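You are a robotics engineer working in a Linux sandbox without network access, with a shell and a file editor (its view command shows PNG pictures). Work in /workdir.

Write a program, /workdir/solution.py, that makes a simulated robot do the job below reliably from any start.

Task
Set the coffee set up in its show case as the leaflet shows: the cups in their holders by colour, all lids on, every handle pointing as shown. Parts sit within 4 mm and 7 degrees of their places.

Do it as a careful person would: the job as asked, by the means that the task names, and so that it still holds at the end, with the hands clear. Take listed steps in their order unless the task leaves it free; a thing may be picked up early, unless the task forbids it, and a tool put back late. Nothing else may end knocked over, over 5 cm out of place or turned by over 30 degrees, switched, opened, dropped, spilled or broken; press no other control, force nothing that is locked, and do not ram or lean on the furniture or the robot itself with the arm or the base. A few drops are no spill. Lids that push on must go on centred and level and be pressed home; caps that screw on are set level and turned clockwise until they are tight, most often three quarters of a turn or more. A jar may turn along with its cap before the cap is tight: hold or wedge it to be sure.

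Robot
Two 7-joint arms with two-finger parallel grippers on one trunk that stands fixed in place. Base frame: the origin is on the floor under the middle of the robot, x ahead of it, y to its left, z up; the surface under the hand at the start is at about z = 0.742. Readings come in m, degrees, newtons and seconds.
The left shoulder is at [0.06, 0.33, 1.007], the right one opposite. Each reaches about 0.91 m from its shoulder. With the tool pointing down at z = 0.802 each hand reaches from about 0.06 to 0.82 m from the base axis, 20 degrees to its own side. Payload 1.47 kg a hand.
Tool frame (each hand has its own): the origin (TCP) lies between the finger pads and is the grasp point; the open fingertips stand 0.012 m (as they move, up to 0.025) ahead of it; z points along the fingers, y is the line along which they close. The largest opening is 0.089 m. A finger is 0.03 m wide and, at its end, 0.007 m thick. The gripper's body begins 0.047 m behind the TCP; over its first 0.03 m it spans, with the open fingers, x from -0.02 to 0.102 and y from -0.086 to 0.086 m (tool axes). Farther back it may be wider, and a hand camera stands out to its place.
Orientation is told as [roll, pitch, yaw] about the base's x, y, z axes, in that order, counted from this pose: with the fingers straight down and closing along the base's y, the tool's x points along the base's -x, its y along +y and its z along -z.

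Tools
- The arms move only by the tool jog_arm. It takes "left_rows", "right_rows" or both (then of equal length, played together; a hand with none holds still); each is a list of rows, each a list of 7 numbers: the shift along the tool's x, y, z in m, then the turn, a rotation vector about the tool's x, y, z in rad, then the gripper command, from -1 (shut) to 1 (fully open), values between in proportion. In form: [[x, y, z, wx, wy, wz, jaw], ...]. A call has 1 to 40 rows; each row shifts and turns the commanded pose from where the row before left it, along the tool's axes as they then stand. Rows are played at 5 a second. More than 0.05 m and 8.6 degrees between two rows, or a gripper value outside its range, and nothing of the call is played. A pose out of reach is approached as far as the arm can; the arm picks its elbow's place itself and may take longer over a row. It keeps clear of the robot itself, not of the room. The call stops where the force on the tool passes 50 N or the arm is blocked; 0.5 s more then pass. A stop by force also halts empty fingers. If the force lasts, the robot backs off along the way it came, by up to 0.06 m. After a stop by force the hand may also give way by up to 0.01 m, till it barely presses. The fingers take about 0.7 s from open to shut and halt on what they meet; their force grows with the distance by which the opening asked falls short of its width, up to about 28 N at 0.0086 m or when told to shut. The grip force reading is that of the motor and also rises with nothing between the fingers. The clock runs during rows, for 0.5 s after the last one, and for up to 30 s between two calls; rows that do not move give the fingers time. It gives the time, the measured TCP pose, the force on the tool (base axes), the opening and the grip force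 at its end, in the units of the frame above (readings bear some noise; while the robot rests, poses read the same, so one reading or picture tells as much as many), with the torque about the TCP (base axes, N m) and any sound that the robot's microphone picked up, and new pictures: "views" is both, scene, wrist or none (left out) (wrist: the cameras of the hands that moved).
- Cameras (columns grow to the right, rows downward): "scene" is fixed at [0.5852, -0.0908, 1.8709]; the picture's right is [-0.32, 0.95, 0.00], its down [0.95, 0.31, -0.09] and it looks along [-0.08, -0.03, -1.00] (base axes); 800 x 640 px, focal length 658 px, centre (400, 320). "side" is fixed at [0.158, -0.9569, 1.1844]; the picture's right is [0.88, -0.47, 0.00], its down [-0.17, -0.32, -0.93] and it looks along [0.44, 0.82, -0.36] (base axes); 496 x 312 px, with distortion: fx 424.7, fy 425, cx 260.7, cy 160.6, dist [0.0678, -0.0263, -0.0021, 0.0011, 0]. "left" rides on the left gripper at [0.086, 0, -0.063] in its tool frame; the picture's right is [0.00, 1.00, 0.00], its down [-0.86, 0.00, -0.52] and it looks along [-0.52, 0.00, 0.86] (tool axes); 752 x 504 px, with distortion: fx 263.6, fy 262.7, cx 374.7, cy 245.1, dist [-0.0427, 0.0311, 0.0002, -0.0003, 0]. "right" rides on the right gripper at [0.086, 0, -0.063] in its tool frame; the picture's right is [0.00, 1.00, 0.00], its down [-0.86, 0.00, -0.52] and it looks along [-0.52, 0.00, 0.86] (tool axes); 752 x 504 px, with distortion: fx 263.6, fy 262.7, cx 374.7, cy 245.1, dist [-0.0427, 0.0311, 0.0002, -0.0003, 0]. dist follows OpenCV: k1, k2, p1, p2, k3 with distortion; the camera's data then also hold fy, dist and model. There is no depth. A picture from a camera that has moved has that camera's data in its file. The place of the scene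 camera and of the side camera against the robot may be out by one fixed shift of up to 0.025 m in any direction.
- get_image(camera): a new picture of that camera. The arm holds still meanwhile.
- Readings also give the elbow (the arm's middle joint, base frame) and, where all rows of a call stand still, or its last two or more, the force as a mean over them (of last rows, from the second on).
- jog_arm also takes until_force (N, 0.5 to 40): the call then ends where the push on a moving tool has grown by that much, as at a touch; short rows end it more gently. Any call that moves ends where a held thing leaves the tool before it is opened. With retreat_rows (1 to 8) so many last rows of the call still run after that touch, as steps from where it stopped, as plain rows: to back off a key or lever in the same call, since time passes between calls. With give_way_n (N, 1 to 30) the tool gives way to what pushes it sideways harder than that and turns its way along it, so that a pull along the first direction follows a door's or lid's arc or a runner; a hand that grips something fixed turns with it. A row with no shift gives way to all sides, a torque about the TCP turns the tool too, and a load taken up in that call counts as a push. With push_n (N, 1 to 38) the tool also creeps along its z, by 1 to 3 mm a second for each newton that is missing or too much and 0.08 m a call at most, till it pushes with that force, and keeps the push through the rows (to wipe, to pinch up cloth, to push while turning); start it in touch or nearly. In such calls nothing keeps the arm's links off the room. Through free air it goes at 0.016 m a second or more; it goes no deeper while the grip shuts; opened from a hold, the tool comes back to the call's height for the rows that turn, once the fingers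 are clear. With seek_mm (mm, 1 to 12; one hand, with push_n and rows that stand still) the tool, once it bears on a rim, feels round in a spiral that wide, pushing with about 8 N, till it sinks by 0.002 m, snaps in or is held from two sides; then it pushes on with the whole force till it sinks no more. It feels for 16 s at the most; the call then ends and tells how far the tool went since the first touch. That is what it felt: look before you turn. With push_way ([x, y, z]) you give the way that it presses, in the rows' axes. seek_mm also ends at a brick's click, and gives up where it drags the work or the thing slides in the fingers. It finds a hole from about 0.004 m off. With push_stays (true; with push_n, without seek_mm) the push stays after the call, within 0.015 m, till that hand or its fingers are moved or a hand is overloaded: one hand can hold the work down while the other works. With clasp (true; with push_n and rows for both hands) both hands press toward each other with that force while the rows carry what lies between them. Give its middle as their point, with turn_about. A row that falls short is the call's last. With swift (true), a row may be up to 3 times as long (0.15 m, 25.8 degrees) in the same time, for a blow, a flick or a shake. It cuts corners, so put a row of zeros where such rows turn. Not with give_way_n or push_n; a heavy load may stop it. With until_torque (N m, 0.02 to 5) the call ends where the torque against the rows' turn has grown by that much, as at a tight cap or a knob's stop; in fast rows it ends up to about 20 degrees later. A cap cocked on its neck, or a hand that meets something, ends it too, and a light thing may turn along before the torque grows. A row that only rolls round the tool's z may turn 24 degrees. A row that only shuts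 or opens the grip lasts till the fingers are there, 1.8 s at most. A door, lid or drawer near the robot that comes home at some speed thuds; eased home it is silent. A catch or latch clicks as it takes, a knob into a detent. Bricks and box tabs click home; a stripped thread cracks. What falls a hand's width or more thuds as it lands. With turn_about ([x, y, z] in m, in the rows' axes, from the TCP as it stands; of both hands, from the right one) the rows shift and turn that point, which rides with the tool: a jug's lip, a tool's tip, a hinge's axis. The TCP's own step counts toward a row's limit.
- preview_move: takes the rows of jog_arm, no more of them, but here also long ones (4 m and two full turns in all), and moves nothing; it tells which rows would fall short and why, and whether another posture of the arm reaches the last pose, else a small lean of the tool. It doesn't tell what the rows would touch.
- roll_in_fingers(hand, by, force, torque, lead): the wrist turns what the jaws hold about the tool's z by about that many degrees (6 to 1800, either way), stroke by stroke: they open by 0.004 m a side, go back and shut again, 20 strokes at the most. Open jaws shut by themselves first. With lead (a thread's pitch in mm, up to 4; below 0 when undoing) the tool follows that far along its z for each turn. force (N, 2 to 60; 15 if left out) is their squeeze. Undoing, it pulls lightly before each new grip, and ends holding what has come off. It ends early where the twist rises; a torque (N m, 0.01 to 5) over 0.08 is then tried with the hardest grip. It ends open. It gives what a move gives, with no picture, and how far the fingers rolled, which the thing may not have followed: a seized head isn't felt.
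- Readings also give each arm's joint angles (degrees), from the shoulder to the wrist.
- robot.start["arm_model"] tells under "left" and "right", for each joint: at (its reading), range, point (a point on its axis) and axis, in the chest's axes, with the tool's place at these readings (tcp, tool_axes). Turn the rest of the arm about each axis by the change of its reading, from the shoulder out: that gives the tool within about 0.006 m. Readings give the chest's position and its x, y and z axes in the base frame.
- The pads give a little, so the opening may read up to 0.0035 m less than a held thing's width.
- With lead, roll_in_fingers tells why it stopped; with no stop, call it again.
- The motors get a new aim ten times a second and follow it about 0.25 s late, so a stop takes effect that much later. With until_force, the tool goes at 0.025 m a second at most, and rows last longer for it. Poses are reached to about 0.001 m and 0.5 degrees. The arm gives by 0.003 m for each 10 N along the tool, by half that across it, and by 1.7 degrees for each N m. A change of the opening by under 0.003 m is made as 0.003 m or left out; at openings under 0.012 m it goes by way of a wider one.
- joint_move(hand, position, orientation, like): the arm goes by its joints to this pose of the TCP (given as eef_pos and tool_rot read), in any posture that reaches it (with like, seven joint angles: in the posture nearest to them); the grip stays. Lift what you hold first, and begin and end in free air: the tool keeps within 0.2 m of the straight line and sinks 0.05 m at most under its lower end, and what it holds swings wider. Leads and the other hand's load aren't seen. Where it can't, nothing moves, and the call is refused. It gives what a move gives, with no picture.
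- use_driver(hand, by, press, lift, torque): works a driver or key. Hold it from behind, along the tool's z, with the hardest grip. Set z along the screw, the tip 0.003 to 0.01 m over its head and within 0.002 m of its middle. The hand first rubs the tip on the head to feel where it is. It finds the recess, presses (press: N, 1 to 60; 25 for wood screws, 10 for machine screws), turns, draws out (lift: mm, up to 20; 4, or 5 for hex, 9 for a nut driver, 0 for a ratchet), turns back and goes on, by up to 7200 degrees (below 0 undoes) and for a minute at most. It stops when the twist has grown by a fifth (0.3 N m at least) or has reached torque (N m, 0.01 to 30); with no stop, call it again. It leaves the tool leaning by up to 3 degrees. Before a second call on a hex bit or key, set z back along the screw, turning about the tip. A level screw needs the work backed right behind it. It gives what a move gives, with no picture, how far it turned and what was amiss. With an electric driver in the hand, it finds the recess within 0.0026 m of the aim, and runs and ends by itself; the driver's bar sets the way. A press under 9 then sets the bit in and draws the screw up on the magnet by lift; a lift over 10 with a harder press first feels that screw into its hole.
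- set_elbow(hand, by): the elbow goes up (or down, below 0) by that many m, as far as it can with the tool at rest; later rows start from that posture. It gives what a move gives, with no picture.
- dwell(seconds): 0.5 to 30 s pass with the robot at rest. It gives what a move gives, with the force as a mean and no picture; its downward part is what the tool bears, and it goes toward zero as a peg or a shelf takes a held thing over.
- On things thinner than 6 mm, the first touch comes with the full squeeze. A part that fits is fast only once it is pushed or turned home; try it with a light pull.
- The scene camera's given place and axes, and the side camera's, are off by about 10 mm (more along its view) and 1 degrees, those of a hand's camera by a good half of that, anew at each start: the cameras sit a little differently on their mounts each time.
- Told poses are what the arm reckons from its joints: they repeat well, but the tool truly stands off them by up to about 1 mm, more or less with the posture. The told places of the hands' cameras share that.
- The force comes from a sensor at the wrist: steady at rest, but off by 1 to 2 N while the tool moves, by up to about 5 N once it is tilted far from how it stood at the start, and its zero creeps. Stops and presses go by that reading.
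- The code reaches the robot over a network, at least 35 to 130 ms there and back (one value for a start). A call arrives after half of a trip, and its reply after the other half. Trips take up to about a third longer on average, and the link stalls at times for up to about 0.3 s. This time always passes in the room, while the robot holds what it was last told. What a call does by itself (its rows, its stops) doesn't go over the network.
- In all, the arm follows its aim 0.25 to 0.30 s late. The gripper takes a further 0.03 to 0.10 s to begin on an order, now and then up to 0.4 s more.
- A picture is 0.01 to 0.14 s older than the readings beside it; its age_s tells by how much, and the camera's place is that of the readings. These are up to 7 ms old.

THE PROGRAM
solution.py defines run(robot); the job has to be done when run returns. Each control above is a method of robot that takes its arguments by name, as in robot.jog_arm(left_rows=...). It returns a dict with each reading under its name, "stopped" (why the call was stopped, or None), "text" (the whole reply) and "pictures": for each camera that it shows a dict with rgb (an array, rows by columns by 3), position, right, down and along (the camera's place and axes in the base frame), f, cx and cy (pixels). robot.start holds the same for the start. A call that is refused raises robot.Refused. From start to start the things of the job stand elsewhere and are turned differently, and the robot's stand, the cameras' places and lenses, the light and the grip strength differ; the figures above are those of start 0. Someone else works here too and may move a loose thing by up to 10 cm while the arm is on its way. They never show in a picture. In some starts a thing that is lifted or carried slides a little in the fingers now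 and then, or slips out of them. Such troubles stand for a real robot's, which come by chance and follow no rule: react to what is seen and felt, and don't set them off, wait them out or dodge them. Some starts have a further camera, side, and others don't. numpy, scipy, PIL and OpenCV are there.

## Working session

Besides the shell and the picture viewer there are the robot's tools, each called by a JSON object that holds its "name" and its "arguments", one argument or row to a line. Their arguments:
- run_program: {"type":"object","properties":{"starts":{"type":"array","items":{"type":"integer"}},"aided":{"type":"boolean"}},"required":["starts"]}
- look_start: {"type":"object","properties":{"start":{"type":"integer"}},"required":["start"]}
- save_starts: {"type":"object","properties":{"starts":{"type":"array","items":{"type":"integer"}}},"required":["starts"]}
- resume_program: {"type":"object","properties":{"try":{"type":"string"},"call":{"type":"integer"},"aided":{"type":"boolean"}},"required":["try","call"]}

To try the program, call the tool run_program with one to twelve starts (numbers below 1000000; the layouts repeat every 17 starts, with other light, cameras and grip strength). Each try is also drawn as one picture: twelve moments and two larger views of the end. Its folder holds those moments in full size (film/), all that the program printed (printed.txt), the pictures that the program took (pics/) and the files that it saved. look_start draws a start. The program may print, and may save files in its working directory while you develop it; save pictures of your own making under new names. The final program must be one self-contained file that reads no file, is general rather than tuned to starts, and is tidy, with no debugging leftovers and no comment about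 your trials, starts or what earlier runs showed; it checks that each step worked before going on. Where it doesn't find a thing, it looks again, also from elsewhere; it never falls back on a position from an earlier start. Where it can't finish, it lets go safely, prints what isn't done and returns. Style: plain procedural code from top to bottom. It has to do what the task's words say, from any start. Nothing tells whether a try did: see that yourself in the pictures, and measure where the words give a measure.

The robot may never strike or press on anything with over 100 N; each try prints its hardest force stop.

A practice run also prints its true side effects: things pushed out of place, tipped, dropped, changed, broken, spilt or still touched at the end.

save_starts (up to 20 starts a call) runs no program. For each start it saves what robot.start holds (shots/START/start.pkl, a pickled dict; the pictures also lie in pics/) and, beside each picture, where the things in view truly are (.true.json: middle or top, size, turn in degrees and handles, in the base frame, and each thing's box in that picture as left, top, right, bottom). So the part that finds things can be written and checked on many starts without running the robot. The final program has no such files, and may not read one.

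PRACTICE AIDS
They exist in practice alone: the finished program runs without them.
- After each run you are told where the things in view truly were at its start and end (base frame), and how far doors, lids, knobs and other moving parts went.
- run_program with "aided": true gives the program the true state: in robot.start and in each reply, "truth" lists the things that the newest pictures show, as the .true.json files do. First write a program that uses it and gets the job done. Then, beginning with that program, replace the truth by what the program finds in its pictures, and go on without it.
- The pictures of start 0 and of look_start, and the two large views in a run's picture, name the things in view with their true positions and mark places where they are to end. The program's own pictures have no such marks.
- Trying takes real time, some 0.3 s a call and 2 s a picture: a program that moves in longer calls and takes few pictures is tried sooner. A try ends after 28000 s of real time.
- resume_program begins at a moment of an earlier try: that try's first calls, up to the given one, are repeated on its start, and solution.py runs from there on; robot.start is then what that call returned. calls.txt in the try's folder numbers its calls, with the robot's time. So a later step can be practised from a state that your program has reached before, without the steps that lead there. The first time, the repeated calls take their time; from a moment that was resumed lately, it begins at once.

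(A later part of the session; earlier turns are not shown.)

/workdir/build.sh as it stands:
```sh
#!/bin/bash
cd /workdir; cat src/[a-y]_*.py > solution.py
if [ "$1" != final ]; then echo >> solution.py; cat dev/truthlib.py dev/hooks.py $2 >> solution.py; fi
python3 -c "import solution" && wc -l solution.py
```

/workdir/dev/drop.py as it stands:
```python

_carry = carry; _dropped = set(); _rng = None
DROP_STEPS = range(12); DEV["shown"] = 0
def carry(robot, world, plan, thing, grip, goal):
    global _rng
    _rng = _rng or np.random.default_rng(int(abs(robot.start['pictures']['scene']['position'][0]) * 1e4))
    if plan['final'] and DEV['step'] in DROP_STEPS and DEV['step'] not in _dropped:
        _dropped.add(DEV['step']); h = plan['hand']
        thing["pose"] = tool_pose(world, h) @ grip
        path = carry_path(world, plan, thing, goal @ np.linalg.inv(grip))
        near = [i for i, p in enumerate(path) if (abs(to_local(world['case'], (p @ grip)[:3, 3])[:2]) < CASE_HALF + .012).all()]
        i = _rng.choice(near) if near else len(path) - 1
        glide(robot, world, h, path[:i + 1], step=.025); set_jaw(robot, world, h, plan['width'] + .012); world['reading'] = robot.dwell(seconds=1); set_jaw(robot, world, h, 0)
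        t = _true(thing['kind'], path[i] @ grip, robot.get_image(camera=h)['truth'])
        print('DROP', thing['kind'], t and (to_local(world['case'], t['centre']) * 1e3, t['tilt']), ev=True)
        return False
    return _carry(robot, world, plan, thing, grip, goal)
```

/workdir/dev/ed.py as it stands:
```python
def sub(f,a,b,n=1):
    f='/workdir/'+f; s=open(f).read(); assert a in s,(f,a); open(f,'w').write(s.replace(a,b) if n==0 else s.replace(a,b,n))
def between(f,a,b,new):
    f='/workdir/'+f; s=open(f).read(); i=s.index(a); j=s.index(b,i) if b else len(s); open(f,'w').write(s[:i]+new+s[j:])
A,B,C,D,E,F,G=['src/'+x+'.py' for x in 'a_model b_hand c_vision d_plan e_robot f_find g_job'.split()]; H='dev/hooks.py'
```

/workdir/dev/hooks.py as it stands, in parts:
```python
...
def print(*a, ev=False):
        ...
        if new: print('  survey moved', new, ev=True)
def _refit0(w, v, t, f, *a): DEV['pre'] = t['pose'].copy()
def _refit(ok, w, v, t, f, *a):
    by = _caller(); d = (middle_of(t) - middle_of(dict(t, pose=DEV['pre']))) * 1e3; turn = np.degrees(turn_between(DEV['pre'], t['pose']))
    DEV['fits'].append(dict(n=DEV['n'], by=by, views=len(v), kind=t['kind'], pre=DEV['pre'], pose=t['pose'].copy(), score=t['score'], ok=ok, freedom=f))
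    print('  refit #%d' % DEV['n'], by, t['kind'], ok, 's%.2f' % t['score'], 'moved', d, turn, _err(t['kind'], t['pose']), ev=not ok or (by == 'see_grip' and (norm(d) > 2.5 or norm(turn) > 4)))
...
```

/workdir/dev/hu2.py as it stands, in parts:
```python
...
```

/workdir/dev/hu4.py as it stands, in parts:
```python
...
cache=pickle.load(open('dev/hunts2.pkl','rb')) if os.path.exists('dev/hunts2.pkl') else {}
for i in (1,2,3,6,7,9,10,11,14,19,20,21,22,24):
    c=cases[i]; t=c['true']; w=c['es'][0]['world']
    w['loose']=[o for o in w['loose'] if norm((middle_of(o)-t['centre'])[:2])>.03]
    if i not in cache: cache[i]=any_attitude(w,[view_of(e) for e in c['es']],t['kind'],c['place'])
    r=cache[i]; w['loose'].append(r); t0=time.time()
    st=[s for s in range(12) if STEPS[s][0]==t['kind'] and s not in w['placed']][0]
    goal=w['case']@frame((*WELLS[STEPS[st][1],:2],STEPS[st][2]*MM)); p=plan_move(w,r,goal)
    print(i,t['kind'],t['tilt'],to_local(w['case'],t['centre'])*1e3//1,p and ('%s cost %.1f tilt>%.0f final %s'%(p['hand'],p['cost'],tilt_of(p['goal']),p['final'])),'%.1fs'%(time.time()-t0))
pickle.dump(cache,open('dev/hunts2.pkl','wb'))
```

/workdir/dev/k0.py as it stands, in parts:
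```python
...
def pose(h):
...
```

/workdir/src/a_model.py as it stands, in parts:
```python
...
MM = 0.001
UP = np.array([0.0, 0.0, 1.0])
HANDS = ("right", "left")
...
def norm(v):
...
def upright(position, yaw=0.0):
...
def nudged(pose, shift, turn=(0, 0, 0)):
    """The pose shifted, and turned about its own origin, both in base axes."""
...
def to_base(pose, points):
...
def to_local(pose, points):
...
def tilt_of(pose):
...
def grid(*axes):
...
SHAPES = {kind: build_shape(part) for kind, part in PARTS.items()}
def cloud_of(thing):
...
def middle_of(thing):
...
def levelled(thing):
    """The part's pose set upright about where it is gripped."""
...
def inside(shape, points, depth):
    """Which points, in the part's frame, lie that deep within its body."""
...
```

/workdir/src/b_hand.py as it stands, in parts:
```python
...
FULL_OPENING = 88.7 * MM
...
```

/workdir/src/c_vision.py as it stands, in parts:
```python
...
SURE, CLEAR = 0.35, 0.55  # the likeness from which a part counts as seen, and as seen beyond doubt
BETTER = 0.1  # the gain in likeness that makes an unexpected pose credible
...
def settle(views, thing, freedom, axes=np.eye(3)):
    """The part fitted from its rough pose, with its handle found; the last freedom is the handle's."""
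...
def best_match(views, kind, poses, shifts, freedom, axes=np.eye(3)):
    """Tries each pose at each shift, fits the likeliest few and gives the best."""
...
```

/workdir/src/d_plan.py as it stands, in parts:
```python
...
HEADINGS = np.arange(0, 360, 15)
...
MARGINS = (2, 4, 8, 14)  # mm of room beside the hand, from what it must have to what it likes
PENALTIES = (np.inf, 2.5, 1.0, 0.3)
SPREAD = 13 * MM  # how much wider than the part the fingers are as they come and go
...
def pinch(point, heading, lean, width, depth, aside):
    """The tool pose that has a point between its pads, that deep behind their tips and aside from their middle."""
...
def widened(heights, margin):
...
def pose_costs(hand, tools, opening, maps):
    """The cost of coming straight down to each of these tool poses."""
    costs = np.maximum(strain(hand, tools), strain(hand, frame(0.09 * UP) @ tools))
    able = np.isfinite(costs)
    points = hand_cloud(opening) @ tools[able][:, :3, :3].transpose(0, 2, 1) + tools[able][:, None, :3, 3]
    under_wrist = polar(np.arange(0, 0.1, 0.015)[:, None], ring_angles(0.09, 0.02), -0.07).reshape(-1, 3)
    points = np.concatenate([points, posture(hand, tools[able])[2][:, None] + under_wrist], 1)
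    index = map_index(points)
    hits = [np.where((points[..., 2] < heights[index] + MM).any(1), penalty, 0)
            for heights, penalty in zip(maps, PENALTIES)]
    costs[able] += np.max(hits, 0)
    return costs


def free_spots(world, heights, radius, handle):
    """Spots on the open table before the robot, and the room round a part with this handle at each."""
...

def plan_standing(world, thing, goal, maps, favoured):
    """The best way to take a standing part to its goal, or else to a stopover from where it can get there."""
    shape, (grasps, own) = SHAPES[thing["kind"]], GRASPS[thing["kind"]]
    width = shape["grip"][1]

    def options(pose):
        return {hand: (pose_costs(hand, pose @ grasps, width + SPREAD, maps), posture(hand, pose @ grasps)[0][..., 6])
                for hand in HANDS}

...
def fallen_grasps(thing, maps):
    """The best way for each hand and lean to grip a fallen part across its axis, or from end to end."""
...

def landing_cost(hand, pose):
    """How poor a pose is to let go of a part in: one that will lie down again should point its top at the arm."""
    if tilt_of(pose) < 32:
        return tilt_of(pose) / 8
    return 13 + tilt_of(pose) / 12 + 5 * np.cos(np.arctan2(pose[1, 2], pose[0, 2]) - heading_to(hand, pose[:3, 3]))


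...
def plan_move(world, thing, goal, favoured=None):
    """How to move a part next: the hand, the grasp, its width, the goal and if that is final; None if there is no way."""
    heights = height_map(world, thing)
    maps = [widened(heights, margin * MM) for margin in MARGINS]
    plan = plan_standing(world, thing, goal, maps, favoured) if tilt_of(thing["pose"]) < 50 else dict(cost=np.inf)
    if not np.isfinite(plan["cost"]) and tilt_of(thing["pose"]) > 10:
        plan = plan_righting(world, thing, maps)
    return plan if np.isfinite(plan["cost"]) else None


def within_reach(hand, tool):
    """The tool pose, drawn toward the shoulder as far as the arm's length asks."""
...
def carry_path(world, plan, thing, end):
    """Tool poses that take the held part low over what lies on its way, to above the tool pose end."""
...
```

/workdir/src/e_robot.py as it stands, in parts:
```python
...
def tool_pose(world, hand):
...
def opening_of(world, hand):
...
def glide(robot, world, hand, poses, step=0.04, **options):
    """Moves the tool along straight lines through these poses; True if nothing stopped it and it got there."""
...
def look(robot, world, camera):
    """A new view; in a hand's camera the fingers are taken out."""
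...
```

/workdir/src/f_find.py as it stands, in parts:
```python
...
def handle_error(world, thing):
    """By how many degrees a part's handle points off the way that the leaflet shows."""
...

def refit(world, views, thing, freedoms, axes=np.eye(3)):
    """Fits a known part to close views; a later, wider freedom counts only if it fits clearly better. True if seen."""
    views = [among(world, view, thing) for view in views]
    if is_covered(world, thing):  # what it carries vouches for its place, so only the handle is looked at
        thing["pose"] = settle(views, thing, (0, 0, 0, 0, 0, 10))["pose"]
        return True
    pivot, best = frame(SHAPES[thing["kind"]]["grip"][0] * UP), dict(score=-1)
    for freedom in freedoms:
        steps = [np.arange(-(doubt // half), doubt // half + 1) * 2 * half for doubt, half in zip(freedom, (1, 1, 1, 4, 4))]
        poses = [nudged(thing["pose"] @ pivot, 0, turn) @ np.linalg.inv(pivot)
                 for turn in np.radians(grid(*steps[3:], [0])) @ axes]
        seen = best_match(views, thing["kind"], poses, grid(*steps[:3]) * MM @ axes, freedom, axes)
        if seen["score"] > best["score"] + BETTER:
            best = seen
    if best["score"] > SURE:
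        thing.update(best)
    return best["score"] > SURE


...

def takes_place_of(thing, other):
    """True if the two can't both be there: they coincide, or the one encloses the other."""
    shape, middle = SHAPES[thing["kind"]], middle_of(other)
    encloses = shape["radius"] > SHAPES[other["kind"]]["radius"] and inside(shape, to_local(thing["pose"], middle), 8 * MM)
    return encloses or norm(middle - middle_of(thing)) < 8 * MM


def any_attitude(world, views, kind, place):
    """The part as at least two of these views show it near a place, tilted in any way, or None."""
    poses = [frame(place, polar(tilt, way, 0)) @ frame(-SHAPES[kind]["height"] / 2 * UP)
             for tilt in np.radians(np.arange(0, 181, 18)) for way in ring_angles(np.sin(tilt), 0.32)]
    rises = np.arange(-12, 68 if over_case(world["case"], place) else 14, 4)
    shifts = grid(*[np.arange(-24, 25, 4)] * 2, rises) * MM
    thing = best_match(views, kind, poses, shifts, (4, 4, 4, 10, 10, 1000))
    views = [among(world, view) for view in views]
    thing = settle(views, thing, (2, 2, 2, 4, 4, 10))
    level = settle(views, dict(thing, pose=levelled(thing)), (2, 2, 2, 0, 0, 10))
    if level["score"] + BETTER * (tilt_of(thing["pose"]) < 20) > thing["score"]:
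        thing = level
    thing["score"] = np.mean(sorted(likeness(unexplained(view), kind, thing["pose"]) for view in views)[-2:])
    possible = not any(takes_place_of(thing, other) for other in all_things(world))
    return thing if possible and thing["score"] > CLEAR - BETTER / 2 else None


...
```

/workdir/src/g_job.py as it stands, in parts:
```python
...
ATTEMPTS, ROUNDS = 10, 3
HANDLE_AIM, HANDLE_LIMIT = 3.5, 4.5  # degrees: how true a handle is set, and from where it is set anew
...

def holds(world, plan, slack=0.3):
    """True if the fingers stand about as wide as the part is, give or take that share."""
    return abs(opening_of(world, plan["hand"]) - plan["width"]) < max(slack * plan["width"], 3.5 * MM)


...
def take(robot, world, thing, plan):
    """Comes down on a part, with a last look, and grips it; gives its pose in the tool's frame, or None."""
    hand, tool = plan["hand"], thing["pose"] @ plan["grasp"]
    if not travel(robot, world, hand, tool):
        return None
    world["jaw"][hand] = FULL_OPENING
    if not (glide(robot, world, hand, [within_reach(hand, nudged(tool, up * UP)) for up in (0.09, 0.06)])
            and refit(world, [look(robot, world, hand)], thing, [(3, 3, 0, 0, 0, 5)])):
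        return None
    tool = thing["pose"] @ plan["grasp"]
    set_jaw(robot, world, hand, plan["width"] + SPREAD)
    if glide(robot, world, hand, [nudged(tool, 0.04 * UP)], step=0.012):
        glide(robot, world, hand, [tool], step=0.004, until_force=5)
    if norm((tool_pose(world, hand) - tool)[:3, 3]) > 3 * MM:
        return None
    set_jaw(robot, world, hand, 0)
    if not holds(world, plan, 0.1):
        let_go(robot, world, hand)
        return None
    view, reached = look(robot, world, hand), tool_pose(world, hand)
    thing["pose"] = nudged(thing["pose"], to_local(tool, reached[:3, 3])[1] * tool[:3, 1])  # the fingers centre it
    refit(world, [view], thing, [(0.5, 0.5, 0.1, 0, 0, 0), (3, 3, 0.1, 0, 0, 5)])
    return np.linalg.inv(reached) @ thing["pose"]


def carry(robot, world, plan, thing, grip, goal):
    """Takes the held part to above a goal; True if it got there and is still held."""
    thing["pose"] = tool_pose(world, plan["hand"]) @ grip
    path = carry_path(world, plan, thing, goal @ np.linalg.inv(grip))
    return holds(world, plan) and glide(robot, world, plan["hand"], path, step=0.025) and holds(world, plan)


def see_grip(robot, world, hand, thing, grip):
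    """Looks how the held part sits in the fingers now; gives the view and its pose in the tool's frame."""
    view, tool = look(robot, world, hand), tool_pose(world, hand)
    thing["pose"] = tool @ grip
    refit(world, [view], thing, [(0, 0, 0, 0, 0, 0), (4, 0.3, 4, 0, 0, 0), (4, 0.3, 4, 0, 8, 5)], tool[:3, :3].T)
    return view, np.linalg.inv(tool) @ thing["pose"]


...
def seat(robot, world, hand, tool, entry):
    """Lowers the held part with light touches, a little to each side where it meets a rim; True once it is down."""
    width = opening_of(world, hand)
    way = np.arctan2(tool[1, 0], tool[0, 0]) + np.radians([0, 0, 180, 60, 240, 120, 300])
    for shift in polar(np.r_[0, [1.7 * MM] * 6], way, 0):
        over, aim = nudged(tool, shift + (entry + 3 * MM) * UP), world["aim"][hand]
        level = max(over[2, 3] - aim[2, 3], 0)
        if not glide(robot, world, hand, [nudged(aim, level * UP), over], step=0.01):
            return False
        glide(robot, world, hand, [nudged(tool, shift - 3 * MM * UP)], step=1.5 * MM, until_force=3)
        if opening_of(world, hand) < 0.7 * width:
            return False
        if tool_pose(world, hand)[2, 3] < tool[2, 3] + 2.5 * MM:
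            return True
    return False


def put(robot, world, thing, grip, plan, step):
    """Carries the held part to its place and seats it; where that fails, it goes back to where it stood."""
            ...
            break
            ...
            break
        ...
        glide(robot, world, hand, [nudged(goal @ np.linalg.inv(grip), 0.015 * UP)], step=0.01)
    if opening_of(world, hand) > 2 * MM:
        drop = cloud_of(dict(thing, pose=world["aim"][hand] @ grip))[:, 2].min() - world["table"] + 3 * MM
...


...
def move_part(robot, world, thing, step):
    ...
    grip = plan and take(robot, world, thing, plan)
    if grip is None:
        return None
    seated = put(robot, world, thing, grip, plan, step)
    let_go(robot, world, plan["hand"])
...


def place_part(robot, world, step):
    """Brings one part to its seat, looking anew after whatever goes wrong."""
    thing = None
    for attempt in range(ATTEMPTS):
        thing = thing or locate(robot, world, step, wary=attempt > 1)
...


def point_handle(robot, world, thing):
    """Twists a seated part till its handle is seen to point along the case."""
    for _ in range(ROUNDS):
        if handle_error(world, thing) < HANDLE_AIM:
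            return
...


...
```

```bash
cd /workdir && grep -E "STEP|DROP|hunt.*\(|plan None|RELAY|False|STOP|REFUSED|twist|REVIEW|not seen|glide fail" runs/014_start8/trace.txt | sed 's/ j7.*//; s/  */ /g' | cut -c1-150 | awk '/STEP/{delete c} {k=$1 $2 $3; c[k]++; if (c[k]<=2) print}' | head -90
```

```text
STEP 0 pot #36 t 54.3 real 35
DROP pot (array([86.8, 41.9, 68.2]), 0)
 hunt pot [ 699.1 -107.2 768.8] ('s0.70', 'err[-0.2 -0.5 0.6] y-1.2 tilt 0.0/0')
STEP 1 bowl #97 t 169.8 real 138
DROP bowl (array([-159. , -39.4, 46.2]), 10)
 hunt bowl [603.8 118.7 768.8] ('s0.71', 'err[1.2 0.1 0.5] y0.0 tilt 47.4/47')
STEP 2 bowl lid #159 t 275.5 real 221
DROP bowl lid (array([ -11.7, -111. , 31.2]), 45)
 hunt bowl lid [551.2 -53.4 768.8] ('s0.65', 'err[0.2 0.6 0.4] y0.0 tilt 43.0/45')
STEP 3 holder #219 t 377.5 real 303
DROP holder (array([-136.4, -9.9, 47.2]), 0)
 hunt holder [649.1 80.6 768.8] ('s0.76', 'err[ 0.3 -0.7 -0.1] y-0.3 tilt 0.0/0')
STEP 4 holder #279 t 486.0 real 402
 plan holder [836.8 225.6] s0.80 err[ 3.8 -5. -0.2] y0.7 tilt 0.0/0 left cost 5.2 RELAY [710. 243.5] tilt 0 lean 18>18
 plan holder [832.5 231. ] s0.82 err[-0.5 0.5 -0.2] y0.5 tilt 0.0/0 left cost 2.9 RELAY [710. 243.5] tilt 0 lean 18>18
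DROP holder (array([ -23.5, -123.5, 22.2]), 0)
 hunt holder [617.7 178.5 759.1] ('s0.81', 'err[ 0.5 -1. -0. ] y1.1 tilt 0.0/0')
STEP 5 holder #361 t 627.3 real 524
DROP holder (array([111.9, -62.8, 45.2]), 0)
 hunt holder [ 590.4 -162.6 768.8] ('s0.75', 'err[ 0.1 0.9 -0.4] y-1.2 tilt 0.0/0')
STEP 6 blue cup #421 t 731.5 real 614
DROP blue cup (array([-58.8, -69.8, 47.2]), 44)
 hunt blue cup [582.3 -10.8 768.8] ('s0.84', 'err[1.3 0.2 0.4] y0.0 tilt 43.1/44')
STEP 7 red cup #480 t 842.8 real 707
DROP red cup (array([ 3.7, -113. , 23.2]), 64)
 hunt red cup [532. -69.9 758.5] ('s0.89', 'err[ 0.1 0.4 -0.6] y0.0 tilt 63.8/64')
 plan red cup [553.4 -58.1] s0.89 err[ 0.1 0.4 -0.6] y0.0 tilt 63.8/64 left cost 5.0 RELAY [438.6 -53.6] tilt 0 lean 36>-28
 hunt red cup [440.7 -47.7 758.5] ('s0.90', 'err[1.1 1.2 0.3] y0.0 tilt 0.0/0')
STEP 8 green cup #570 t 1000.0 real 829
DROP green cup (array([ 156.9, -128.2, 23.2]), 64)
 refit #602 take green cup False s0.60 moved [0. 0. 0.] [0. 0. 0.] err[-7.2 -0.4 -3.2] y0.0 tilt 0.0/64
 take False 0.0884
 hunt green cup [ 512.2 -219.4 758.5] ('s0.86', 'err[-0.1 -0. -0.9] y0.0 tilt 64.3/64')
 plan green cup [ 539.5 -219.6] s0.86 err[-0.1 -0. -0.9] y0.0 tilt 64.3/64 left cost 1.6 RELAY [429.9 -76.4] tilt 0 lean 36>-28
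 hunt green cup [433.4 -72.1 758.5] ('s0.86', 'err[1.1 1.6 0.3] y0.0 tilt 0.0/0')
STEP 9 cup lid #667 t 1170.2 real 960
DROP cup lid (array([-40.5, -8.5, 36.2]), 124)
 hunt cup lid [668.7 -31. 768.8] ('s0.51', 'err[-0.1 0.2 -0.2] y0.0 tilt 125.1/124')
 plan None cup lid [635.6 -11.7 786.3]
 hunt cup lid [ 480.9 -361.7 758.8] ('s0.84', 'err[0.1 0. 0. ] y0.0 tilt 0.0/0')
STEP 10 cup lid #776 t 1418.5 real 1189
DROP cup lid (array([-40.5, -8.5, 36.2]), 124)
 hunt cup lid [668. -29.6 768.8] ('s0.50', 'err[-0.3 0.1 -0.7] y0.0 tilt 123.7/124')
 plan None cup lid [635.3 -11.5 785.4]
STEP 11 cup lid #987 t 2009.4 real 1780
 hunt cup lid [ 650.3 -186.2 768.8] ('s0.51', 'err[ 1.3 0.8 -0.1] y0.0 tilt 121.8/124')
 plan None cup lid [ 636.9 -181.7 785.5]
 hunt cup lid [ 650.3 -186.2 768.8] ('s0.52', 'err[ 1.4 0.8 -0.1] y0.0 tilt 121.8/124')
 plan None cup lid [ 637. -181.6 785.5]
 plan cup lid [691. -83.4] s0.55 err[ 46.9 -57.2 30.2] y0.0 tilt 179.1/124 right cost 20.0 RELAY [434.1 -81.1] tilt 91 lean 60>-28
 glide fail put [1.3 1.4 5.2] [9.1, 35.7, 33.2, 102.7, -24.9, 77.2, 0.6]
 refit #1627 review red cup False s0.82 moved [0. 0. 0.] [0. 0. 0.] err[13.9 0.5 -3.2] y0.0 tilt 0.0/34
 refit #1627 review holder False s0.75 moved [0. 0. 0.] [0. 0. 0.] err[ 5.4 -0.5 -4.2] y1.1 tilt 0.0/34
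REVIEW [0, 3, 4, 7, 10, 11] [8.9, 1.3]
STEP 0 pot #1627 t 3864.4 real 3591
 place not seen
 place not seen
 hunt pot [438.3 -76.2 771.8] ('s0.81', 'err[1.1 0.5 0.3] y-0.9 tilt 0.0/0')
 glide fail carry [-2.2 7.8 10.5] [23.5, 44.4, -5.1, 72.2, 13.3, 58.7, 119.1]
 glide fail carry [ 2.4 -8.6 -11.2] [24.7, 50.3, -5.8, 65.2, 12.1, 60.1, 121.5]
 hunt pot [422.7 -77.3 771.8] ('s0.81', 'err[ 0.4 -0.5 0.1] y-0.2 tilt 0.0/0')
 hunt pot [421.9 -78.5 771.8] ('s0.80', 'err[ 0.7 0.1 -0.2] y-0.9 tilt 0.0/0')
 hunt pot [420.3 -81. 771.8] ('s0.81', 'err[ 0.3 0.2 -0. ] y-0.5 tilt 0.0/0')
 glide fail seat [-0.7 5.1 11.1] [30.1, 50.7, -14.1, 63.9, 12.0, 66.1, 122.4]
 seat False 0
 hunt pot [374. -74.8 771.8] ('s0.81', 'err[ 0.5 0.7 -0. ] y-0.5 tilt 0.0/0')
 hunt pot [399.6 -56.7 771.8] ('s0.80', 'err[-0.2 1.4 0. ] y-1.1 tilt 0.0/0')
 hunt pot [403.4 -51.1 771.8] ('s0.78', 'err[-0.2 1.2 0.2] y-1.8 tilt 0.0/0')
 hunt pot [402.7 -52.4 771.8] ('s0.80', 'err[0.9 0.5 0.2] y-1.0 tilt 0.0/0')
 twist 8.1 > 2.5
STEP 4 holder #1951 t 4473.6 real 4180
 hunt holder [691.1 -77.3 768.8] ('s0.57', 'err[ 2.8 -1.2 3. ] y-4.8 tilt 74.3/69')
 plan holder [ 712. -100.7] s0.57 err[ 2.8 -1.2 3. ] y-4.8 tilt 74.3/69 right cost 6.5 RELAY [ 625.7 -347.3] tilt 10 lean 36>-28
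 refit #1966 take holder False s0.57 moved [0. 0. 0.] [0. 0. 0.] err[ 2.8 -1.2 3. ] y-4.8 tilt 74.3/69
 take False 0.0884
 hunt holder [691.1 -77.3 768.8] ('s0.60', 'err[ 3. -1.1 2.6] y-5.2 tilt 73.4/69')
 plan holder [ 711.8 -100.8] s0.60 err[ 3. -1.1 2.6] y-5.2 tilt 73.4/69 right cost 6.3 RELAY [ 625.3 -347.4] tilt 9 lean 36>-28
 refit #1982 take holder False s0.60 moved [0. 0. 0.] [0. 0. 0.] err[ 3. -1.1 2.6] y-5.2 tilt 73.4/69
 take False 0.0884
 hunt holder [ 650.3 -186.2 768.8] ('s0.52', 'err[ 28.9 -32.4 6. ] y-175.5 tilt 146.9/0')
 glide fail take [ 0.2 -0.2 9.9] [24.1, 39.6, -2.3, 87.2, -25.0, 63.3, 109.4]
 take False 0.0501
STEP 11 cup lid #2181 t 5136.2 real 4826
DROP cup lid (array([ -8.7, -43.4, 40.2]), 19)
 hunt cup lid [602.9 -53.5 768.8] ('s0.76', 'err[-0.1 -0.1 0.5] y0.0 tilt 18.9/19')
REVIEW [0, 4, 5, 7, 10] [1.0, 4.9]
STEP 0 pot #2290 t 5363.0 real 5029
STEP 4 holder #2320 t 5407.6 real 5069
 hunt holder [692.4 -82.3 768.8] ('s0.59', 'err[83.7 63.7 23.5] y-10.2 tilt 0.0/0')
 refit #2424 take holder False s0.56 moved [0. 0. 0.] [0. 0. 0.] err[82.7 63. 23.5] y-12.3 tilt 0.0/0
```

```bash
cd /workdir && sed -n '/STEP 4/,/STEP 5/p' runs/014_start6/trace.txt | sed -n '/DROP/,$p' | sed 's/  */ /g' | grep -v "survey moved\|survey weak" | awk '/touch/{t++; if(t%7>2||t%7==0) next} {print}' | cut -c1-170 | head -44
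```

```text
DROP holder (array([-88.6, -41.9, 35. ]), 0)
 odd [[ 631.6 86.4 778. ]
 [ 704.3 -48.1 778. ]
 [ 702.2 -144.5 778. ]
 [ 626.6 -21.1 778. ]]
 hunt holder [631.6 86.4 778. ] None
 hunt holder [704.3 -48.1 778. ] None
 hunt holder [ 702.2 -144.5 778. ] None
 hunt holder [ 609.1 -157.4 778. ] None
 hunt holder [631.6 32.3 768.4] ('s0.81', 'err[0.1 0. 1.5] y0.9 tilt 0.0/0')
 plan holder [631.4 32.4] s0.81 err[0.1 0. 1.5] y0.9 tilt 0.0/0 left cost 0.2 final lean 12>12 j7 122>-44 slack 57 30
 refit #503 take holder True s0.83 moved [-0.2 0.3 0. ] [ 0. 0. -0.2] err[-0.1 0.3 1.5] y0.8 tilt 0.0/0
 refit #509 take holder True s0.72 moved [-0.6 -0.4 0. ] [0. 0. 0.] err[-0.2 -0.2 1.2] y0.8 tilt 0.0/0
 take True 0.0519
 refit #512 see_grip holder True s0.74 moved [-0.3 2. -5.6] [0. 0. 0.] err[1.2 1.9 1.4] y-0.1 tilt 0.0/0
 touch #515 [-0.2 -0.3 2.6] [1.2, -0.6, 0.4] [0.06, 0.16, -0.03]
 touch #517 [-0.2 -0.3 13.7] [1.3, -0.9, 0.2] [0.06, 0.19, -0.06]
 seat False 7
 refit #530 see_grip holder True s0.71 moved [0. 0. 0.] [0. 0. 0.] err[1.2 1.8 1.1] y0.0 tilt 0.2/1
 touch #533 [-0.2 -0.5 2.5] [1.3, -0.7, 0.5] [0.04, 0.18, -0.06]
 touch #535 [ 0.1 0.6 12.4] [0.9, 0.2, -0.2] [0.09, 0.19, -0.06]
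 seat False 7
 odd [[ 632.9 87.2 778. ]
 [ 702.2 -144.5 778. ]
 [ 704.3 -48.1 778. ]
 [ 628. -20.2 778. ]]
 hunt holder [632.9 87.2 778. ] None
 hunt holder [ 702.2 -144.5 778. ] None
 hunt holder [704.3 -48.1 778. ] None
 hunt holder [ 610.7 -157.4 778. ] None
 REFUSED joint_move it found no way there; nothing moved [0.580602529448888, 0.036993296252115684, 0.9380020629615624]
 hunt holder [632.3 33.4 768.4] ('s0.82', 'err[0.8 0.2 1.3] y0.4 tilt 0.0/0')
 plan holder [632.3 33.5] s0.82 err[0.8 0.2 1.3] y0.4 tilt 0.0/0 left cost 0.2 final lean 12>12 j7 122>-44 slack 56 29
 refit #607 take holder True s0.81 moved [-0.7 -0.5 0. ] [ 0. 0. -0.5] err[ 0.1 -0.3 1.3] y-0.2 tilt 0.0/0
 refit #613 take holder True s0.77 moved [-0.3 0. 0.1] [0. 0. 0.] err[-0.2 -0.3 1. ] y-0.2 tilt 0.0/0
 take True 0.0519
 refit #616 see_grip holder True s0.70 moved [0. 0. 0.] [0. 0. 0.] err[1. 0.6 1.9] y0.6 tilt 0.2/2
 touch #619 [ 0.3 -1.1 3.4] [1.8, -0.8, 0.8] [0.04, 0.22, -0.06]
 touch #621 [-0.3 0.1 3.3] [1.8, -0.4, 0.8] [0.04, 0.26, -0.06]
 seat False 7
 refit #634 see_grip holder True s0.72 moved [0. 0. 0.] [0. 0. 0.] err[1.2 0.6 1.8] y0.2 tilt 0.1/2
 touch #637 [-0.6 0.3 3.4] [1.7, -0.5, 0.8] [0.02, 0.21, -0.06]
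 touch #639 [0.1 0.4 3.2] [1.7, -0.2, 0.9] [0.02, 0.25, -0.06]
 seat False 7
```

```bash
cd /workdir && cat > /tmp/e9.py <<'E'
exec(open('dev/ed.py').read())
# seat: down once past half of the entry
sub(G,'< tool[2, 3] + 2.5 * MM:','< tool[2, 3] + entry / 2:')
# holding
sub(G,'''def holds(world, plan, slack=0.3):
    """True if the fingers stand about as wide as the part is, give or take that share."""
    return abs(opening_of(world, plan["hand"]) - plan["width"]) < max(slack * plan["width"], 3.5 * MM)''',
'''def holds(world, hand):
    return world["jaw"][hand] == 0 and opening_of(world, hand) > 4 * MM''')
sub(G,'''    if not holds(world, plan, 0.1):
        let_go''','''    if not holds(world, hand) or abs(opening_of(world, hand) - plan["width"]) > plan.get("give", 5 * MM):
        let_go''')
between(G,'def carry(','def see_grip','''def carry(robot, world, plan, thing, grip, goal):
    """Takes the held part to above a goal; True if it got there and is still held."""
    hand = plan["hand"]
    thing["pose"] = tool_pose(world, hand) @ grip
    path = carry_path(world, plan, thing, goal @ np.linalg.inv(grip))
    return holds(world, hand) and glide(robot, world, hand, path, step=0.025) and holds(world, hand)


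''')
sub(G,'if opening_of(world, hand) > 2 * MM:','if holds(world, hand):')
# tried grasps
s=open(D).read()
s=s.replace(', maps)',', limits)').replace(', maps, favoured)',', limits, favoured)').replace('maps[0]','limits["maps"][0]').replace('zip(maps, PENALTIES)','zip(limits["maps"], PENALTIES)')
s=s.replace('    maps = [widened(heights, margin * MM) for margin in MARGINS]\n','    limits = dict(maps=[widened(heights, margin * MM) for margin in MARGINS], tried=world["tried"])\n')
open(D,'w').write(s)
sub(D,'''    """The cost of coming straight down to each of these tool poses."""''','''    """The cost of coming straight down to each of these tool poses, given the height maps and the grips tried."""''')
sub(D,'''    costs[able] += np.max(hits, 0)
''','''    costs[able] += np.max(hits, 0)
    for tried in limits["tried"][hand]:
        alike = (tools * tried)[..., :3, :3].sum((-1, -2)) > 1 + 2 * np.cos(np.radians(50))
        costs += 1.5 * (alike & (norm((tools - tried)[..., :3, 3]) < 0.025))
''')
sub(D,'def landing_cost','''def top_grasps(thing, limits):
    """Ways to pluck a hemmed-in part by whatever of it stands highest, which may turn as the fingers shut."""
    cloud, plans = cloud_of(thing), []
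    for depth, heading, lean in grid(np.array([24, 18, 12]) * MM, np.radians(HEADINGS), (0, 12)):
        axes, floor = upright((0, 0, 0), heading), cloud[:, 2].max() - depth
        top = to_local(axes, cloud[cloud[:, 2] > floor])
        middle, width = (top.min(0) + top.max(0)) / 2, np.ptp(top[:, 1])
        tool = pinch(to_base(axes, np.r_[middle[:2], floor]), heading, lean, min(width, FULL_OPENING), 0, 0)
        for hand in HANDS if width + SPREAD < FULL_OPENING else []:
            cost = 20 + (width / 10 - depth / 2) / MM + pose_costs(hand, tool[None], width + SPREAD, limits)[0]
            plans.append(dict(cost=cost, hand=hand, grasp=np.linalg.inv(thing["pose"]) @ tool, width=width, give=width))
    return sorted(plans, key=cost_of)[:10]


def landing_cost''')
sub(D,'for plan in fallen_grasps(thing, limits):','for plan in fallen_grasps(thing, limits) + top_grasps(thing, limits):')
sub(G,'''    hand, tool = plan["hand"], thing["pose"] @ plan["grasp"]
    if not travel''','''    hand, tool = plan["hand"], thing["pose"] @ plan["grasp"]
    world["tried"][hand].append(tool)
    if not travel''')
sub(G,'''    thing = None
    for attempt''','''    thing, world["tried"] = None, {hand: [] for hand in HANDS}
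    for attempt''')
sub(G,'''    for _ in range(ROUNDS):
        if handle_error(world, thing) < HANDLE_AIM:''','''    world["tried"] = {hand: [] for hand in HANDS}
    for _ in range(ROUNDS):
        if handle_error(world, thing) < HANDLE_AIM:''')
sub(G,'''        if grip is None:
            return
        thing["pose"] = upright''','''        if grip is None:
            continue
        thing["pose"] = upright''')
# hunts
between(F,'def takes_place_of','def any_attitude','''def takes_place_of(thing, other):
    """True if a part seen here would coincide with the other, enclose it, or be buried in it head down."""
    def within(inner, outer):
        return inside(SHAPES[outer["kind"]], to_local(outer["pose"], middle_of(inner)), 8 * MM)

    wider = SHAPES[thing["kind"]]["radius"] > SHAPES[other["kind"]]["radius"]
    return (norm(middle_of(other) - middle_of(thing)) < 8 * MM or (wider and within(other, thing))
            or (tilt_of(thing["pose"]) > 150 and within(thing, other)))


''')
sub(F,'''    level = settle(views, dict(thing, pose=levelled(thing)), (2, 2, 2, 0, 0, 10))
''','''    pose, lift = levelled(thing), 2
    if pose[2, 3] < world["table"] + 6 * MM:
        pose[2, 3], lift = world["table"], 0
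    level = settle(views, dict(thing, pose=pose), (2, 2, lift, 0, 0, 10))
''')
sub(F,'''    return thing if possible and thing["score"] > CLEAR - BETTER / 2 else None''','''    return thing if possible and thing["score"] > (SURE + CLEAR) / 2 else None''')
sub(G,'''    if not (glide(robot, world, hand, [within_reach(hand, nudged(tool, up * UP)) for up in (0.09, 0.06)])
            and refit(world, [look(robot, world, hand)], thing, [(3, 3, 0, 0, 0, 5)])):
        return None
''','''    if not glide(robot, world, hand, [within_reach(hand, nudged(tool, up * UP)) for up in (0.09, 0.06)]):
        return None
    least = SURE if tilt_of(thing["pose"]) < 10 else SURE / 2  # a fallen part shows poorly from some sides
    if not refit(world, [look(robot, world, hand)], thing, [(3, 3, 0, 0, 0, 5)], least=least):
        return None
''')
sub(F,'def refit(world, views, thing, freedoms, axes=np.eye(3)):','def refit(world, views, thing, freedoms, axes=np.eye(3), least=SURE):')
sub(F,'''    if best["score"] > SURE:
        thing.update(best)
    return best["score"] > SURE''','''    if best["score"] > least:
        thing.update(best)
    return best["score"] > least''')
sub('dev/hu4.py',"    if i not in cache","    w['tried']={h:[] for h in HANDS}\n    if i not in cache")
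sub('dev/hu4.py',"for i in (1,2,3,6,7,9,10,11,14,19,20,21,22,24):","for i in [i for i,c in enumerate(cases) if c['true']['tilt']>100]:")
sub('dev/hu4.py',"'%.1fs'%","p and (p.get('give'),p['width']),'%.1fs'%")
sub('dev/hu4.py',"r=cache[i];","r=cache[i]\n    if r is None: print(i,'not found'); continue\n   ")
E
python3 /tmp/e9.py; grep -n "maps" src/d_plan.py | cut -c1-120; cp dev/hunts.pkl dev/hunts_a.pkl; python3 dev/hu4.py; rm dev/hunts2.pkl; python3 dev/hu.py 014_start8 | grep " 12[0-9] "; python3 dev/hu4.py
```

```text
97:    """The cost of coming straight down to each of these tool poses, given the height maps and the grips tried."""
105:            for heights, penalty in zip(limits["maps"], PENALTIES)]
161:    for spot in stopovers(world, thing, limits["maps"][0]) if best["cost"] > 4 else []:
216:    spots, room = free_spots(world, limits["maps"][0], shape["radius"], np.zeros((0, 3)))
244:    limits = dict(maps=[widened(heights, margin * MM) for margin in MARGINS], tried=world["tried"])
7 red cup 180 [ -34. -164.   20.] left cost 17.1 tilt>78 final False (None, np.float64(0.044)) 3.2s
10 cup lid 124 [-63.   5.  36.] right cost 21.4 tilt>98 final False (None, np.float64(0.048)) 2.0s
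21 cup lid 124 [ -50. -254.   14.] left cost 22.4 tilt>95 final False (None, np.float64(0.048)) 2.2s
22 cup lid 124 [ -25. -219.   14.] right cost 18.5 tilt>97 final False (None, np.float64(0.048)) 2.2s
1 014_start8 126 3 bowl 47 [14.18 -8.71  1.22]
11 014_start8 695 3 cup lid 124 [-24.74   5.05   6.22]
13 014_start8 862 3 cup lid 124 [1.74 8.16 6.22]
11 cup lid 124 [-41.  -9.  36.] left cost 35.4 tilt>81 final False (np.float64(0.027589090053232845), np.float64(0.027589090053232845)) 2.0s
13 not found
```

```bash
cd /workdir && python3 dev/hu2.py 11 13; sed -e 's/DROP_STEPS = range(12)/DROP_STEPS = (2, 9, 10, 11)/' -e 's/_rng.choice(near)/_rng.choice(near[-3:])/' dev/drop.py > dev/drop2.py; sed -i "s/w\['tried'\]={h:\[\] for h in HANDS}/&/" dev/hu4.py; grep -n "dict(" dev/t3.py | head -3; ./build.sh dev dev/drop2.py
```

```text
11 cup lid tilt 124/125 s0.51 [0.43 0.51 0.34] [-0.1  0.2 -0.2] 16.0s
13 cup lid tilt 124/127 s0.35 [0.34 0.27 0.22] [ 2.  -0.9 -1.2] 14.6s
5:    w=dict(case=case,table=tz,leaflet=find_leaflet(v,case),placed={},loose=[t for t in T if t['kind'] in SHAPES])
1615 solution.py
```

{"name": "run_program", "arguments": {
  "starts": [12,15,16],
  "aided": true
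}}

```text
start 12: the program crashed; ended at 68 s after 45 calls; force stops 0; side effects: none; picture: runs/015_start12/film.png
truly, at the start (base frame, m): copper cup holder middle [0.539, -0.105, 0.755], turned 80.0 degrees; blue china cup middle [0.753, -0.387, 0.753], turned -132.0 degrees; copper cup lid middle [0.552, -0.485, 0.753], turned -108.0 degrees; copper cup holder middle [0.506, 0.011, 0.755], turned -149.0 degrees; red china cup middle [0.427, -0.234, 0.753], turned 59.0 degrees; copper cup lid middle [0.625, -0.465, 0.753], turned 88.0 degrees; copper cup holder middle [0.74, 0.084, 0.755], turned 144.0 degrees; green china cup middle [0.528, -0.23, 0.753], turned 103.0 degrees; copper cup lid middle [0.773, -0.526, 0.753], turned -75.0 degrees; tinned sweet bowl middle [0.522, 0.228, 0.756], turned 73.0 degrees; tinned bowl lid middle [0.555, -0.57, 0.753], turned 109.0 degrees; long-handled coffee pot middle [0.634, 0.244, 0.778], turned 84.0 degrees; velvet-lined show case middle [0.681, -0.153, 0.745], turned -87.0 degrees
truly, at the end (base frame, m): copper cup holder middle [0.539, -0.105, 0.755], turned 80.0 degrees; blue china cup middle [0.753, -0.387, 0.753], turned -132.0 degrees; copper cup lid middle [0.552, -0.485, 0.753], turned -108.0 degrees; copper cup holder middle [0.506, 0.011, 0.755], turned -149.0 degrees; red china cup middle [0.427, -0.234, 0.753], turned 59.0 degrees; copper cup lid middle [0.625, -0.465, 0.753], turned 88.0 degrees; copper cup holder middle [0.74, 0.084, 0.755], turned 144.0 degrees; green china cup middle [0.528, -0.23, 0.753], turned 103.0 degrees; copper cup lid middle [0.773, -0.526, 0.753], turned -75.0 degrees; tinned sweet bowl middle [0.522, 0.228, 0.756], turned 73.0 degrees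; tinned bowl lid middle [0.555, -0.57, 0.753], turned 109.0 degrees; long-handled coffee pot middle [0.634, 0.244, 0.778], turned 84.0 degrees; velvet-lined show case middle [0.681, -0.153, 0.745], turned -87.0 degrees

  plan pot [629.9 201.3] s0.87 err[0.5 0.6 0. ] y-0.3 tilt 0.0/0 right cost 2.7 final lean 24>24 j7 -56>115 slack 15 14 END 378.2/0/y171 352.7/0 531.8/0 114.2/0/y167 106.4/0/y167 160.5/0/y167 353.4/0 230.9/0 118.2/0 414.1/0 325.6/0 238.3/0 real 45
Traceback (most recent call last):
  File "solution.py", line 1597, in run
    try: _run(_Proxy(robot))
         ~~~~^^^^^^^^^^^^^^^
  File "solution.py", line 1477, in run
    set_up(robot, world)
    ~~~~~~^^^^^^^^^^^^^^
  File "solution.py", line 1464, in set_up
    place_part(robot, world, step)
    ~~~~~~~~~~^^^^^^^^^^^^^^^^^^^^
  File "solution.py", line 1537, in inner
    out = f(*a, **k)
  File "solution.py", line 1418, in place_part
    thing = move_part(robot, world, thing, step)
  File "solution.py", line 1402, in move_part
    grip = plan and take(robot, world, thing, plan)
                    ~~~~^^^^^^^^^^^^^^^^^^^^^^^^^^^
  File "solution.py", line 1537, in inner
    out = f(*a, **k)
  File "solution.py", line 1297, in take
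    if not refit(world, [look(robot, world, hand)], thing, [(3, 3, 0, 0, 0, 5)], least=least):
           ~~~~~^^^^^^^^^^^^^^^^^^^^^^^^^^^^^^^^^^^^^^^^^^^^^^^^^^^^^^^^^^^^^^^^^^^^^^^^^^^^^
  File "solution.py", line 1536, in inner
    if before: before(*a, **k)
               ~~~~~~^^^^^^^^^
TypeError: _refit0() got an unexpected keyword argument 'least'

start 15: the program crashed; ended at 68 s after 45 calls; force stops 0; side effects: none; picture: runs/015_start15/film.png
truly, at the start (base frame, m): copper cup holder middle [0.527, -0.041, 0.767], turned -137.0 degrees; blue china cup middle [0.729, -0.519, 0.765], turned -1.0 degrees; copper cup lid middle [0.448, -0.478, 0.765], turned 97.0 degrees; copper cup holder middle [0.662, -0.081, 0.767], turned -173.0 degrees; red china cup middle [0.539, -0.511, 0.765], turned -85.0 degrees; copper cup lid middle [0.619, -0.625, 0.765], turned 60.0 degrees; copper cup holder middle [0.813, -0.072, 0.767], turned 99.0 degrees; green china cup middle [0.615, -0.541, 0.765], turned -162.0 degrees; copper cup lid middle [0.743, -0.665, 0.765], turned -75.0 degrees; tinned sweet bowl middle [0.629, 0.113, 0.768], turned 166.0 degrees; tinned bowl lid middle [0.38, -0.651, 0.765], turned 4.0 degrees; long-handled coffee pot middle [0.77, 0.099, 0.791], turned -32.0 degrees; velvet-lined show case middle [0.666, -0.314, 0.758], turned -95.0 degrees
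truly, at the end (base frame, m): copper cup holder middle [0.527, -0.041, 0.767], turned -137.0 degrees; blue china cup middle [0.729, -0.519, 0.765], turned -1.0 degrees; copper cup lid middle [0.448, -0.478, 0.765], turned 97.0 degrees; copper cup holder middle [0.662, -0.081, 0.767], turned -173.0 degrees; red china cup middle [0.539, -0.511, 0.765], turned -85.0 degrees; copper cup lid middle [0.619, -0.625, 0.765], turned 60.0 degrees; copper cup holder middle [0.813, -0.072, 0.767], turned 99.0 degrees; green china cup middle [0.615, -0.541, 0.765], turned -162.0 degrees; copper cup lid middle [0.743, -0.665, 0.765], turned -75.0 degrees; tinned sweet bowl middle [0.629, 0.113, 0.768], turned 166.0 degrees; tinned bowl lid middle [0.38, -0.651, 0.765], turned 4.0 degrees; long-handled coffee pot middle [0.736, 0.025, 0.791], turned -35.0 degrees

  plan pot [733.1 122.3] s0.84 err[0.1 0.2 1. ] y-0.1 tilt 0.0/0 left cost 2.3 RELAY [650.   15.5] tilt 0 lean 6>6 j7 0>8 slack 44 80 END 382.6/0/y60 356.1/0 537.3/0 137.3/0/y-78 226.0/0/y-78 315.4/0/y-78 324.0/0 229.0/0 153.2/0 330.5/0 257.9/0 200.0/0 real 48
Traceback (most recent call last):
  File "solution.py", line 1597, in run
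    try: _run(_Proxy(robot))
         ~~~~^^^^^^^^^^^^^^^
  File "solution.py", line 1477, in run
    set_up(robot, world)
    ~~~~~~^^^^^^^^^^^^^^
  File "solution.py", line 1464, in set_up
    place_part(robot, world, step)
    ~~~~~~~~~~^^^^^^^^^^^^^^^^^^^^
  File "solution.py", line 1537, in inner
    out = f(*a, **k)
  File "solution.py", line 1418, in place_part
    thing = move_part(robot, world, thing, step)
  File "solution.py", line 1402, in move_part
    grip = plan and take(robot, world, thing, plan)
                    ~~~~^^^^^^^^^^^^^^^^^^^^^^^^^^^
  File "solution.py", line 1537, in inner
    out = f(*a, **k)
  File "solution.py", line 1297, in take
    if not refit(world, [look(robot, world, hand)], thing, [(3, 3, 0, 0, 0, 5)], least=least):
           ~~~~~^^^^^^^^^^^^^^^^^^^^^^^^^^^^^^^^^^^^^^^^^^^^^^^^^^^^^^^^^^^^^^^^^^^^^^^^^^^^^
  File "solution.py", line 1536, in inner
    if before: before(*a, **k)
               ~~~~~~^^^^^^^^^
TypeError: _refit0() got an unexpected keyword argument 'least'

start 16: the program crashed; ended at 71 s after 45 calls; force stops 0; side effects: none; picture: runs/015_start16/film.png
truly, at the start (base frame, m): copper cup holder middle [0.465, -0.052, 0.766], turned 149.0 degrees; blue china cup middle [0.719, -0.454, 0.764], turned -99.0 degrees; copper cup lid middle [0.567, -0.419, 0.764], turned 88.0 degrees; copper cup holder middle [0.641, 0.088, 0.766], turned 85.0 degrees; red china cup middle [0.383, -0.285, 0.764], turned 66.0 degrees; copper cup lid middle [0.643, -0.518, 0.764], turned -111.0 degrees; copper cup holder middle [0.726, 0.022, 0.766], turned -180.0 degrees; green china cup middle [0.656, -0.401, 0.764], turned -86.0 degrees; copper cup lid middle [0.821, -0.464, 0.764], turned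 -102.0 degrees; tinned sweet bowl middle [0.52, 0.215, 0.767], turned -33.0 degrees; tinned bowl lid middle [0.477, -0.574, 0.764], turned 14.0 degrees; long-handled coffee pot middle [0.689, 0.238, 0.79], turned -14.0 degrees; velvet-lined show case middle [0.658, -0.199, 0.757], turned -94.0 degrees
truly, at the end (base frame, m): copper cup holder middle [0.465, -0.052, 0.766], turned 149.0 degrees; blue china cup middle [0.719, -0.454, 0.764], turned -99.0 degrees; copper cup lid middle [0.567, -0.419, 0.764], turned 88.0 degrees; copper cup holder middle [0.641, 0.088, 0.766], turned 85.0 degrees; red china cup middle [0.383, -0.285, 0.764], turned 66.0 degrees; copper cup lid middle [0.643, -0.518, 0.764], turned -111.0 degrees; copper cup holder middle [0.726, 0.022, 0.766], turned -180.0 degrees; green china cup middle [0.656, -0.401, 0.764], turned -86.0 degrees; copper cup lid middle [0.821, -0.464, 0.764], turned -102.0 degrees; tinned sweet bowl middle [0.52, 0.215, 0.767], turned -33.0 degrees; tinned bowl lid middle [0.477, -0.574, 0.764], turned 14.0 degrees; long-handled coffee pot middle [0.689, 0.238, 0.79], turned -14.0 degrees

  plan pot [646.1 248.3] s0.88 err[-0.6 -0.2 -0.3] y0.1 tilt 0.0/0 left cost 2.1 RELAY [520.   71.4] tilt 0 lean 0>0 j7 -36>-35 slack 131 195 END 468.2/0/y80 379.7/0 512.9/0 154.7/0/y-117 192.8/0/y-117 258.1/0/y-117 371.2/0 255.2/0 135.7/0 333.0/0 245.7/0 161.2/0 real 49
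Traceback (most recent call last):
  File "solution.py", line 1597, in run
    try: _run(_Proxy(robot))
         ~~~~^^^^^^^^^^^^^^^
  File "solution.py", line 1477, in run
    set_up(robot, world)
    ~~~~~~^^^^^^^^^^^^^^
  File "solution.py", line 1464, in set_up
    place_part(robot, world, step)
    ~~~~~~~~~~^^^^^^^^^^^^^^^^^^^^
  File "solution.py", line 1537, in inner
    out = f(*a, **k)
  File "solution.py", line 1418, in place_part
    thing = move_part(robot, world, thing, step)
  File "solution.py", line 1402, in move_part
    grip = plan and take(robot, world, thing, plan)
                    ~~~~^^^^^^^^^^^^^^^^^^^^^^^^^^^
  File "solution.py", line 1537, in inner
    out = f(*a, **k)
  File "solution.py", line 1297, in take
    if not refit(world, [look(robot, world, hand)], thing, [(3, 3, 0, 0, 0, 5)], least=least):
           ~~~~~^^^^^^^^^^^^^^^^^^^^^^^^^^^^^^^^^^^^^^^^^^^^^^^^^^^^^^^^^^^^^^^^^^^^^^^^^^^^^
  File "solution.py", line 1536, in inner
    if before: before(*a, **k)
               ~~~~~~^^^^^^^^^
TypeError: _refit0() got an unexpected keyword argument 'least'
```

```bash
cd /workdir && cat > /tmp/e10.py <<'E'
exec(open('dev/ed.py').read())
sub(H,'def _refit0(w, v, t, f, *a):','def _refit0(w, v, t, f, *a, **k):'); sub(H,'def _refit(ok, w, v, t, f, *a):','def _refit(ok, w, v, t, f, *a, **k):')
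sub(F,'''    thing = best_match(views, kind, poses, shifts, (4, 4, 4, 10, 10, 1000))
''','''    for colours in (view["colours"] for view in views):  # metal that lies on the velvet mirrors it
        colours.update({metal: np.maximum(colours[metal], colours["red"] / 2) for metal in ("copper", "grey")})
    thing = best_match(views, kind, poses, shifts, (4, 4, 4, 10, 10, 1000))
''')
E
python3 /tmp/e10.py; export OMP_NUM_THREADS=1; (python3 dev/hu2.py 11 13;  timeout 500 python3 dev/hu3.py 013_start7) & timeout 560 python3 dev/hu3.py 013_start6; wait;  ./build.sh dev dev/drop2.py
```

```text
11 cup lid tilt 124/125 s0.51 [0.43 0.51 0.34] [-0.1  0.2 -0.2] 15.9s
13 cup lid tilt 124/127 s0.35 [0.34 0.27 0.22] [ 2.  -0.9 -1.2] 14.5s
pot#65:0.59 | bowl lid#234:0.24 | bowl lid#243:- | bowl lid#252:0.30 | holder#388:- | blue cup#518:- | blue cup#527:0.85 | red cup#644:0.20 | green cup#761:- | cup lid#850:- | cup lid#908:- | cup lid#983:-
holder#156:- | holder#165:0.50 | holder#174:0.20 | holder#332:- | holder#785:0.20 | holder#818:- | holder#869:0.24 | red cup#1025:0.35 | cup lid#1180:- | cup lid#1198:- | cup lid#1207:- | holder#1296:0.51
1617 solution.py
```

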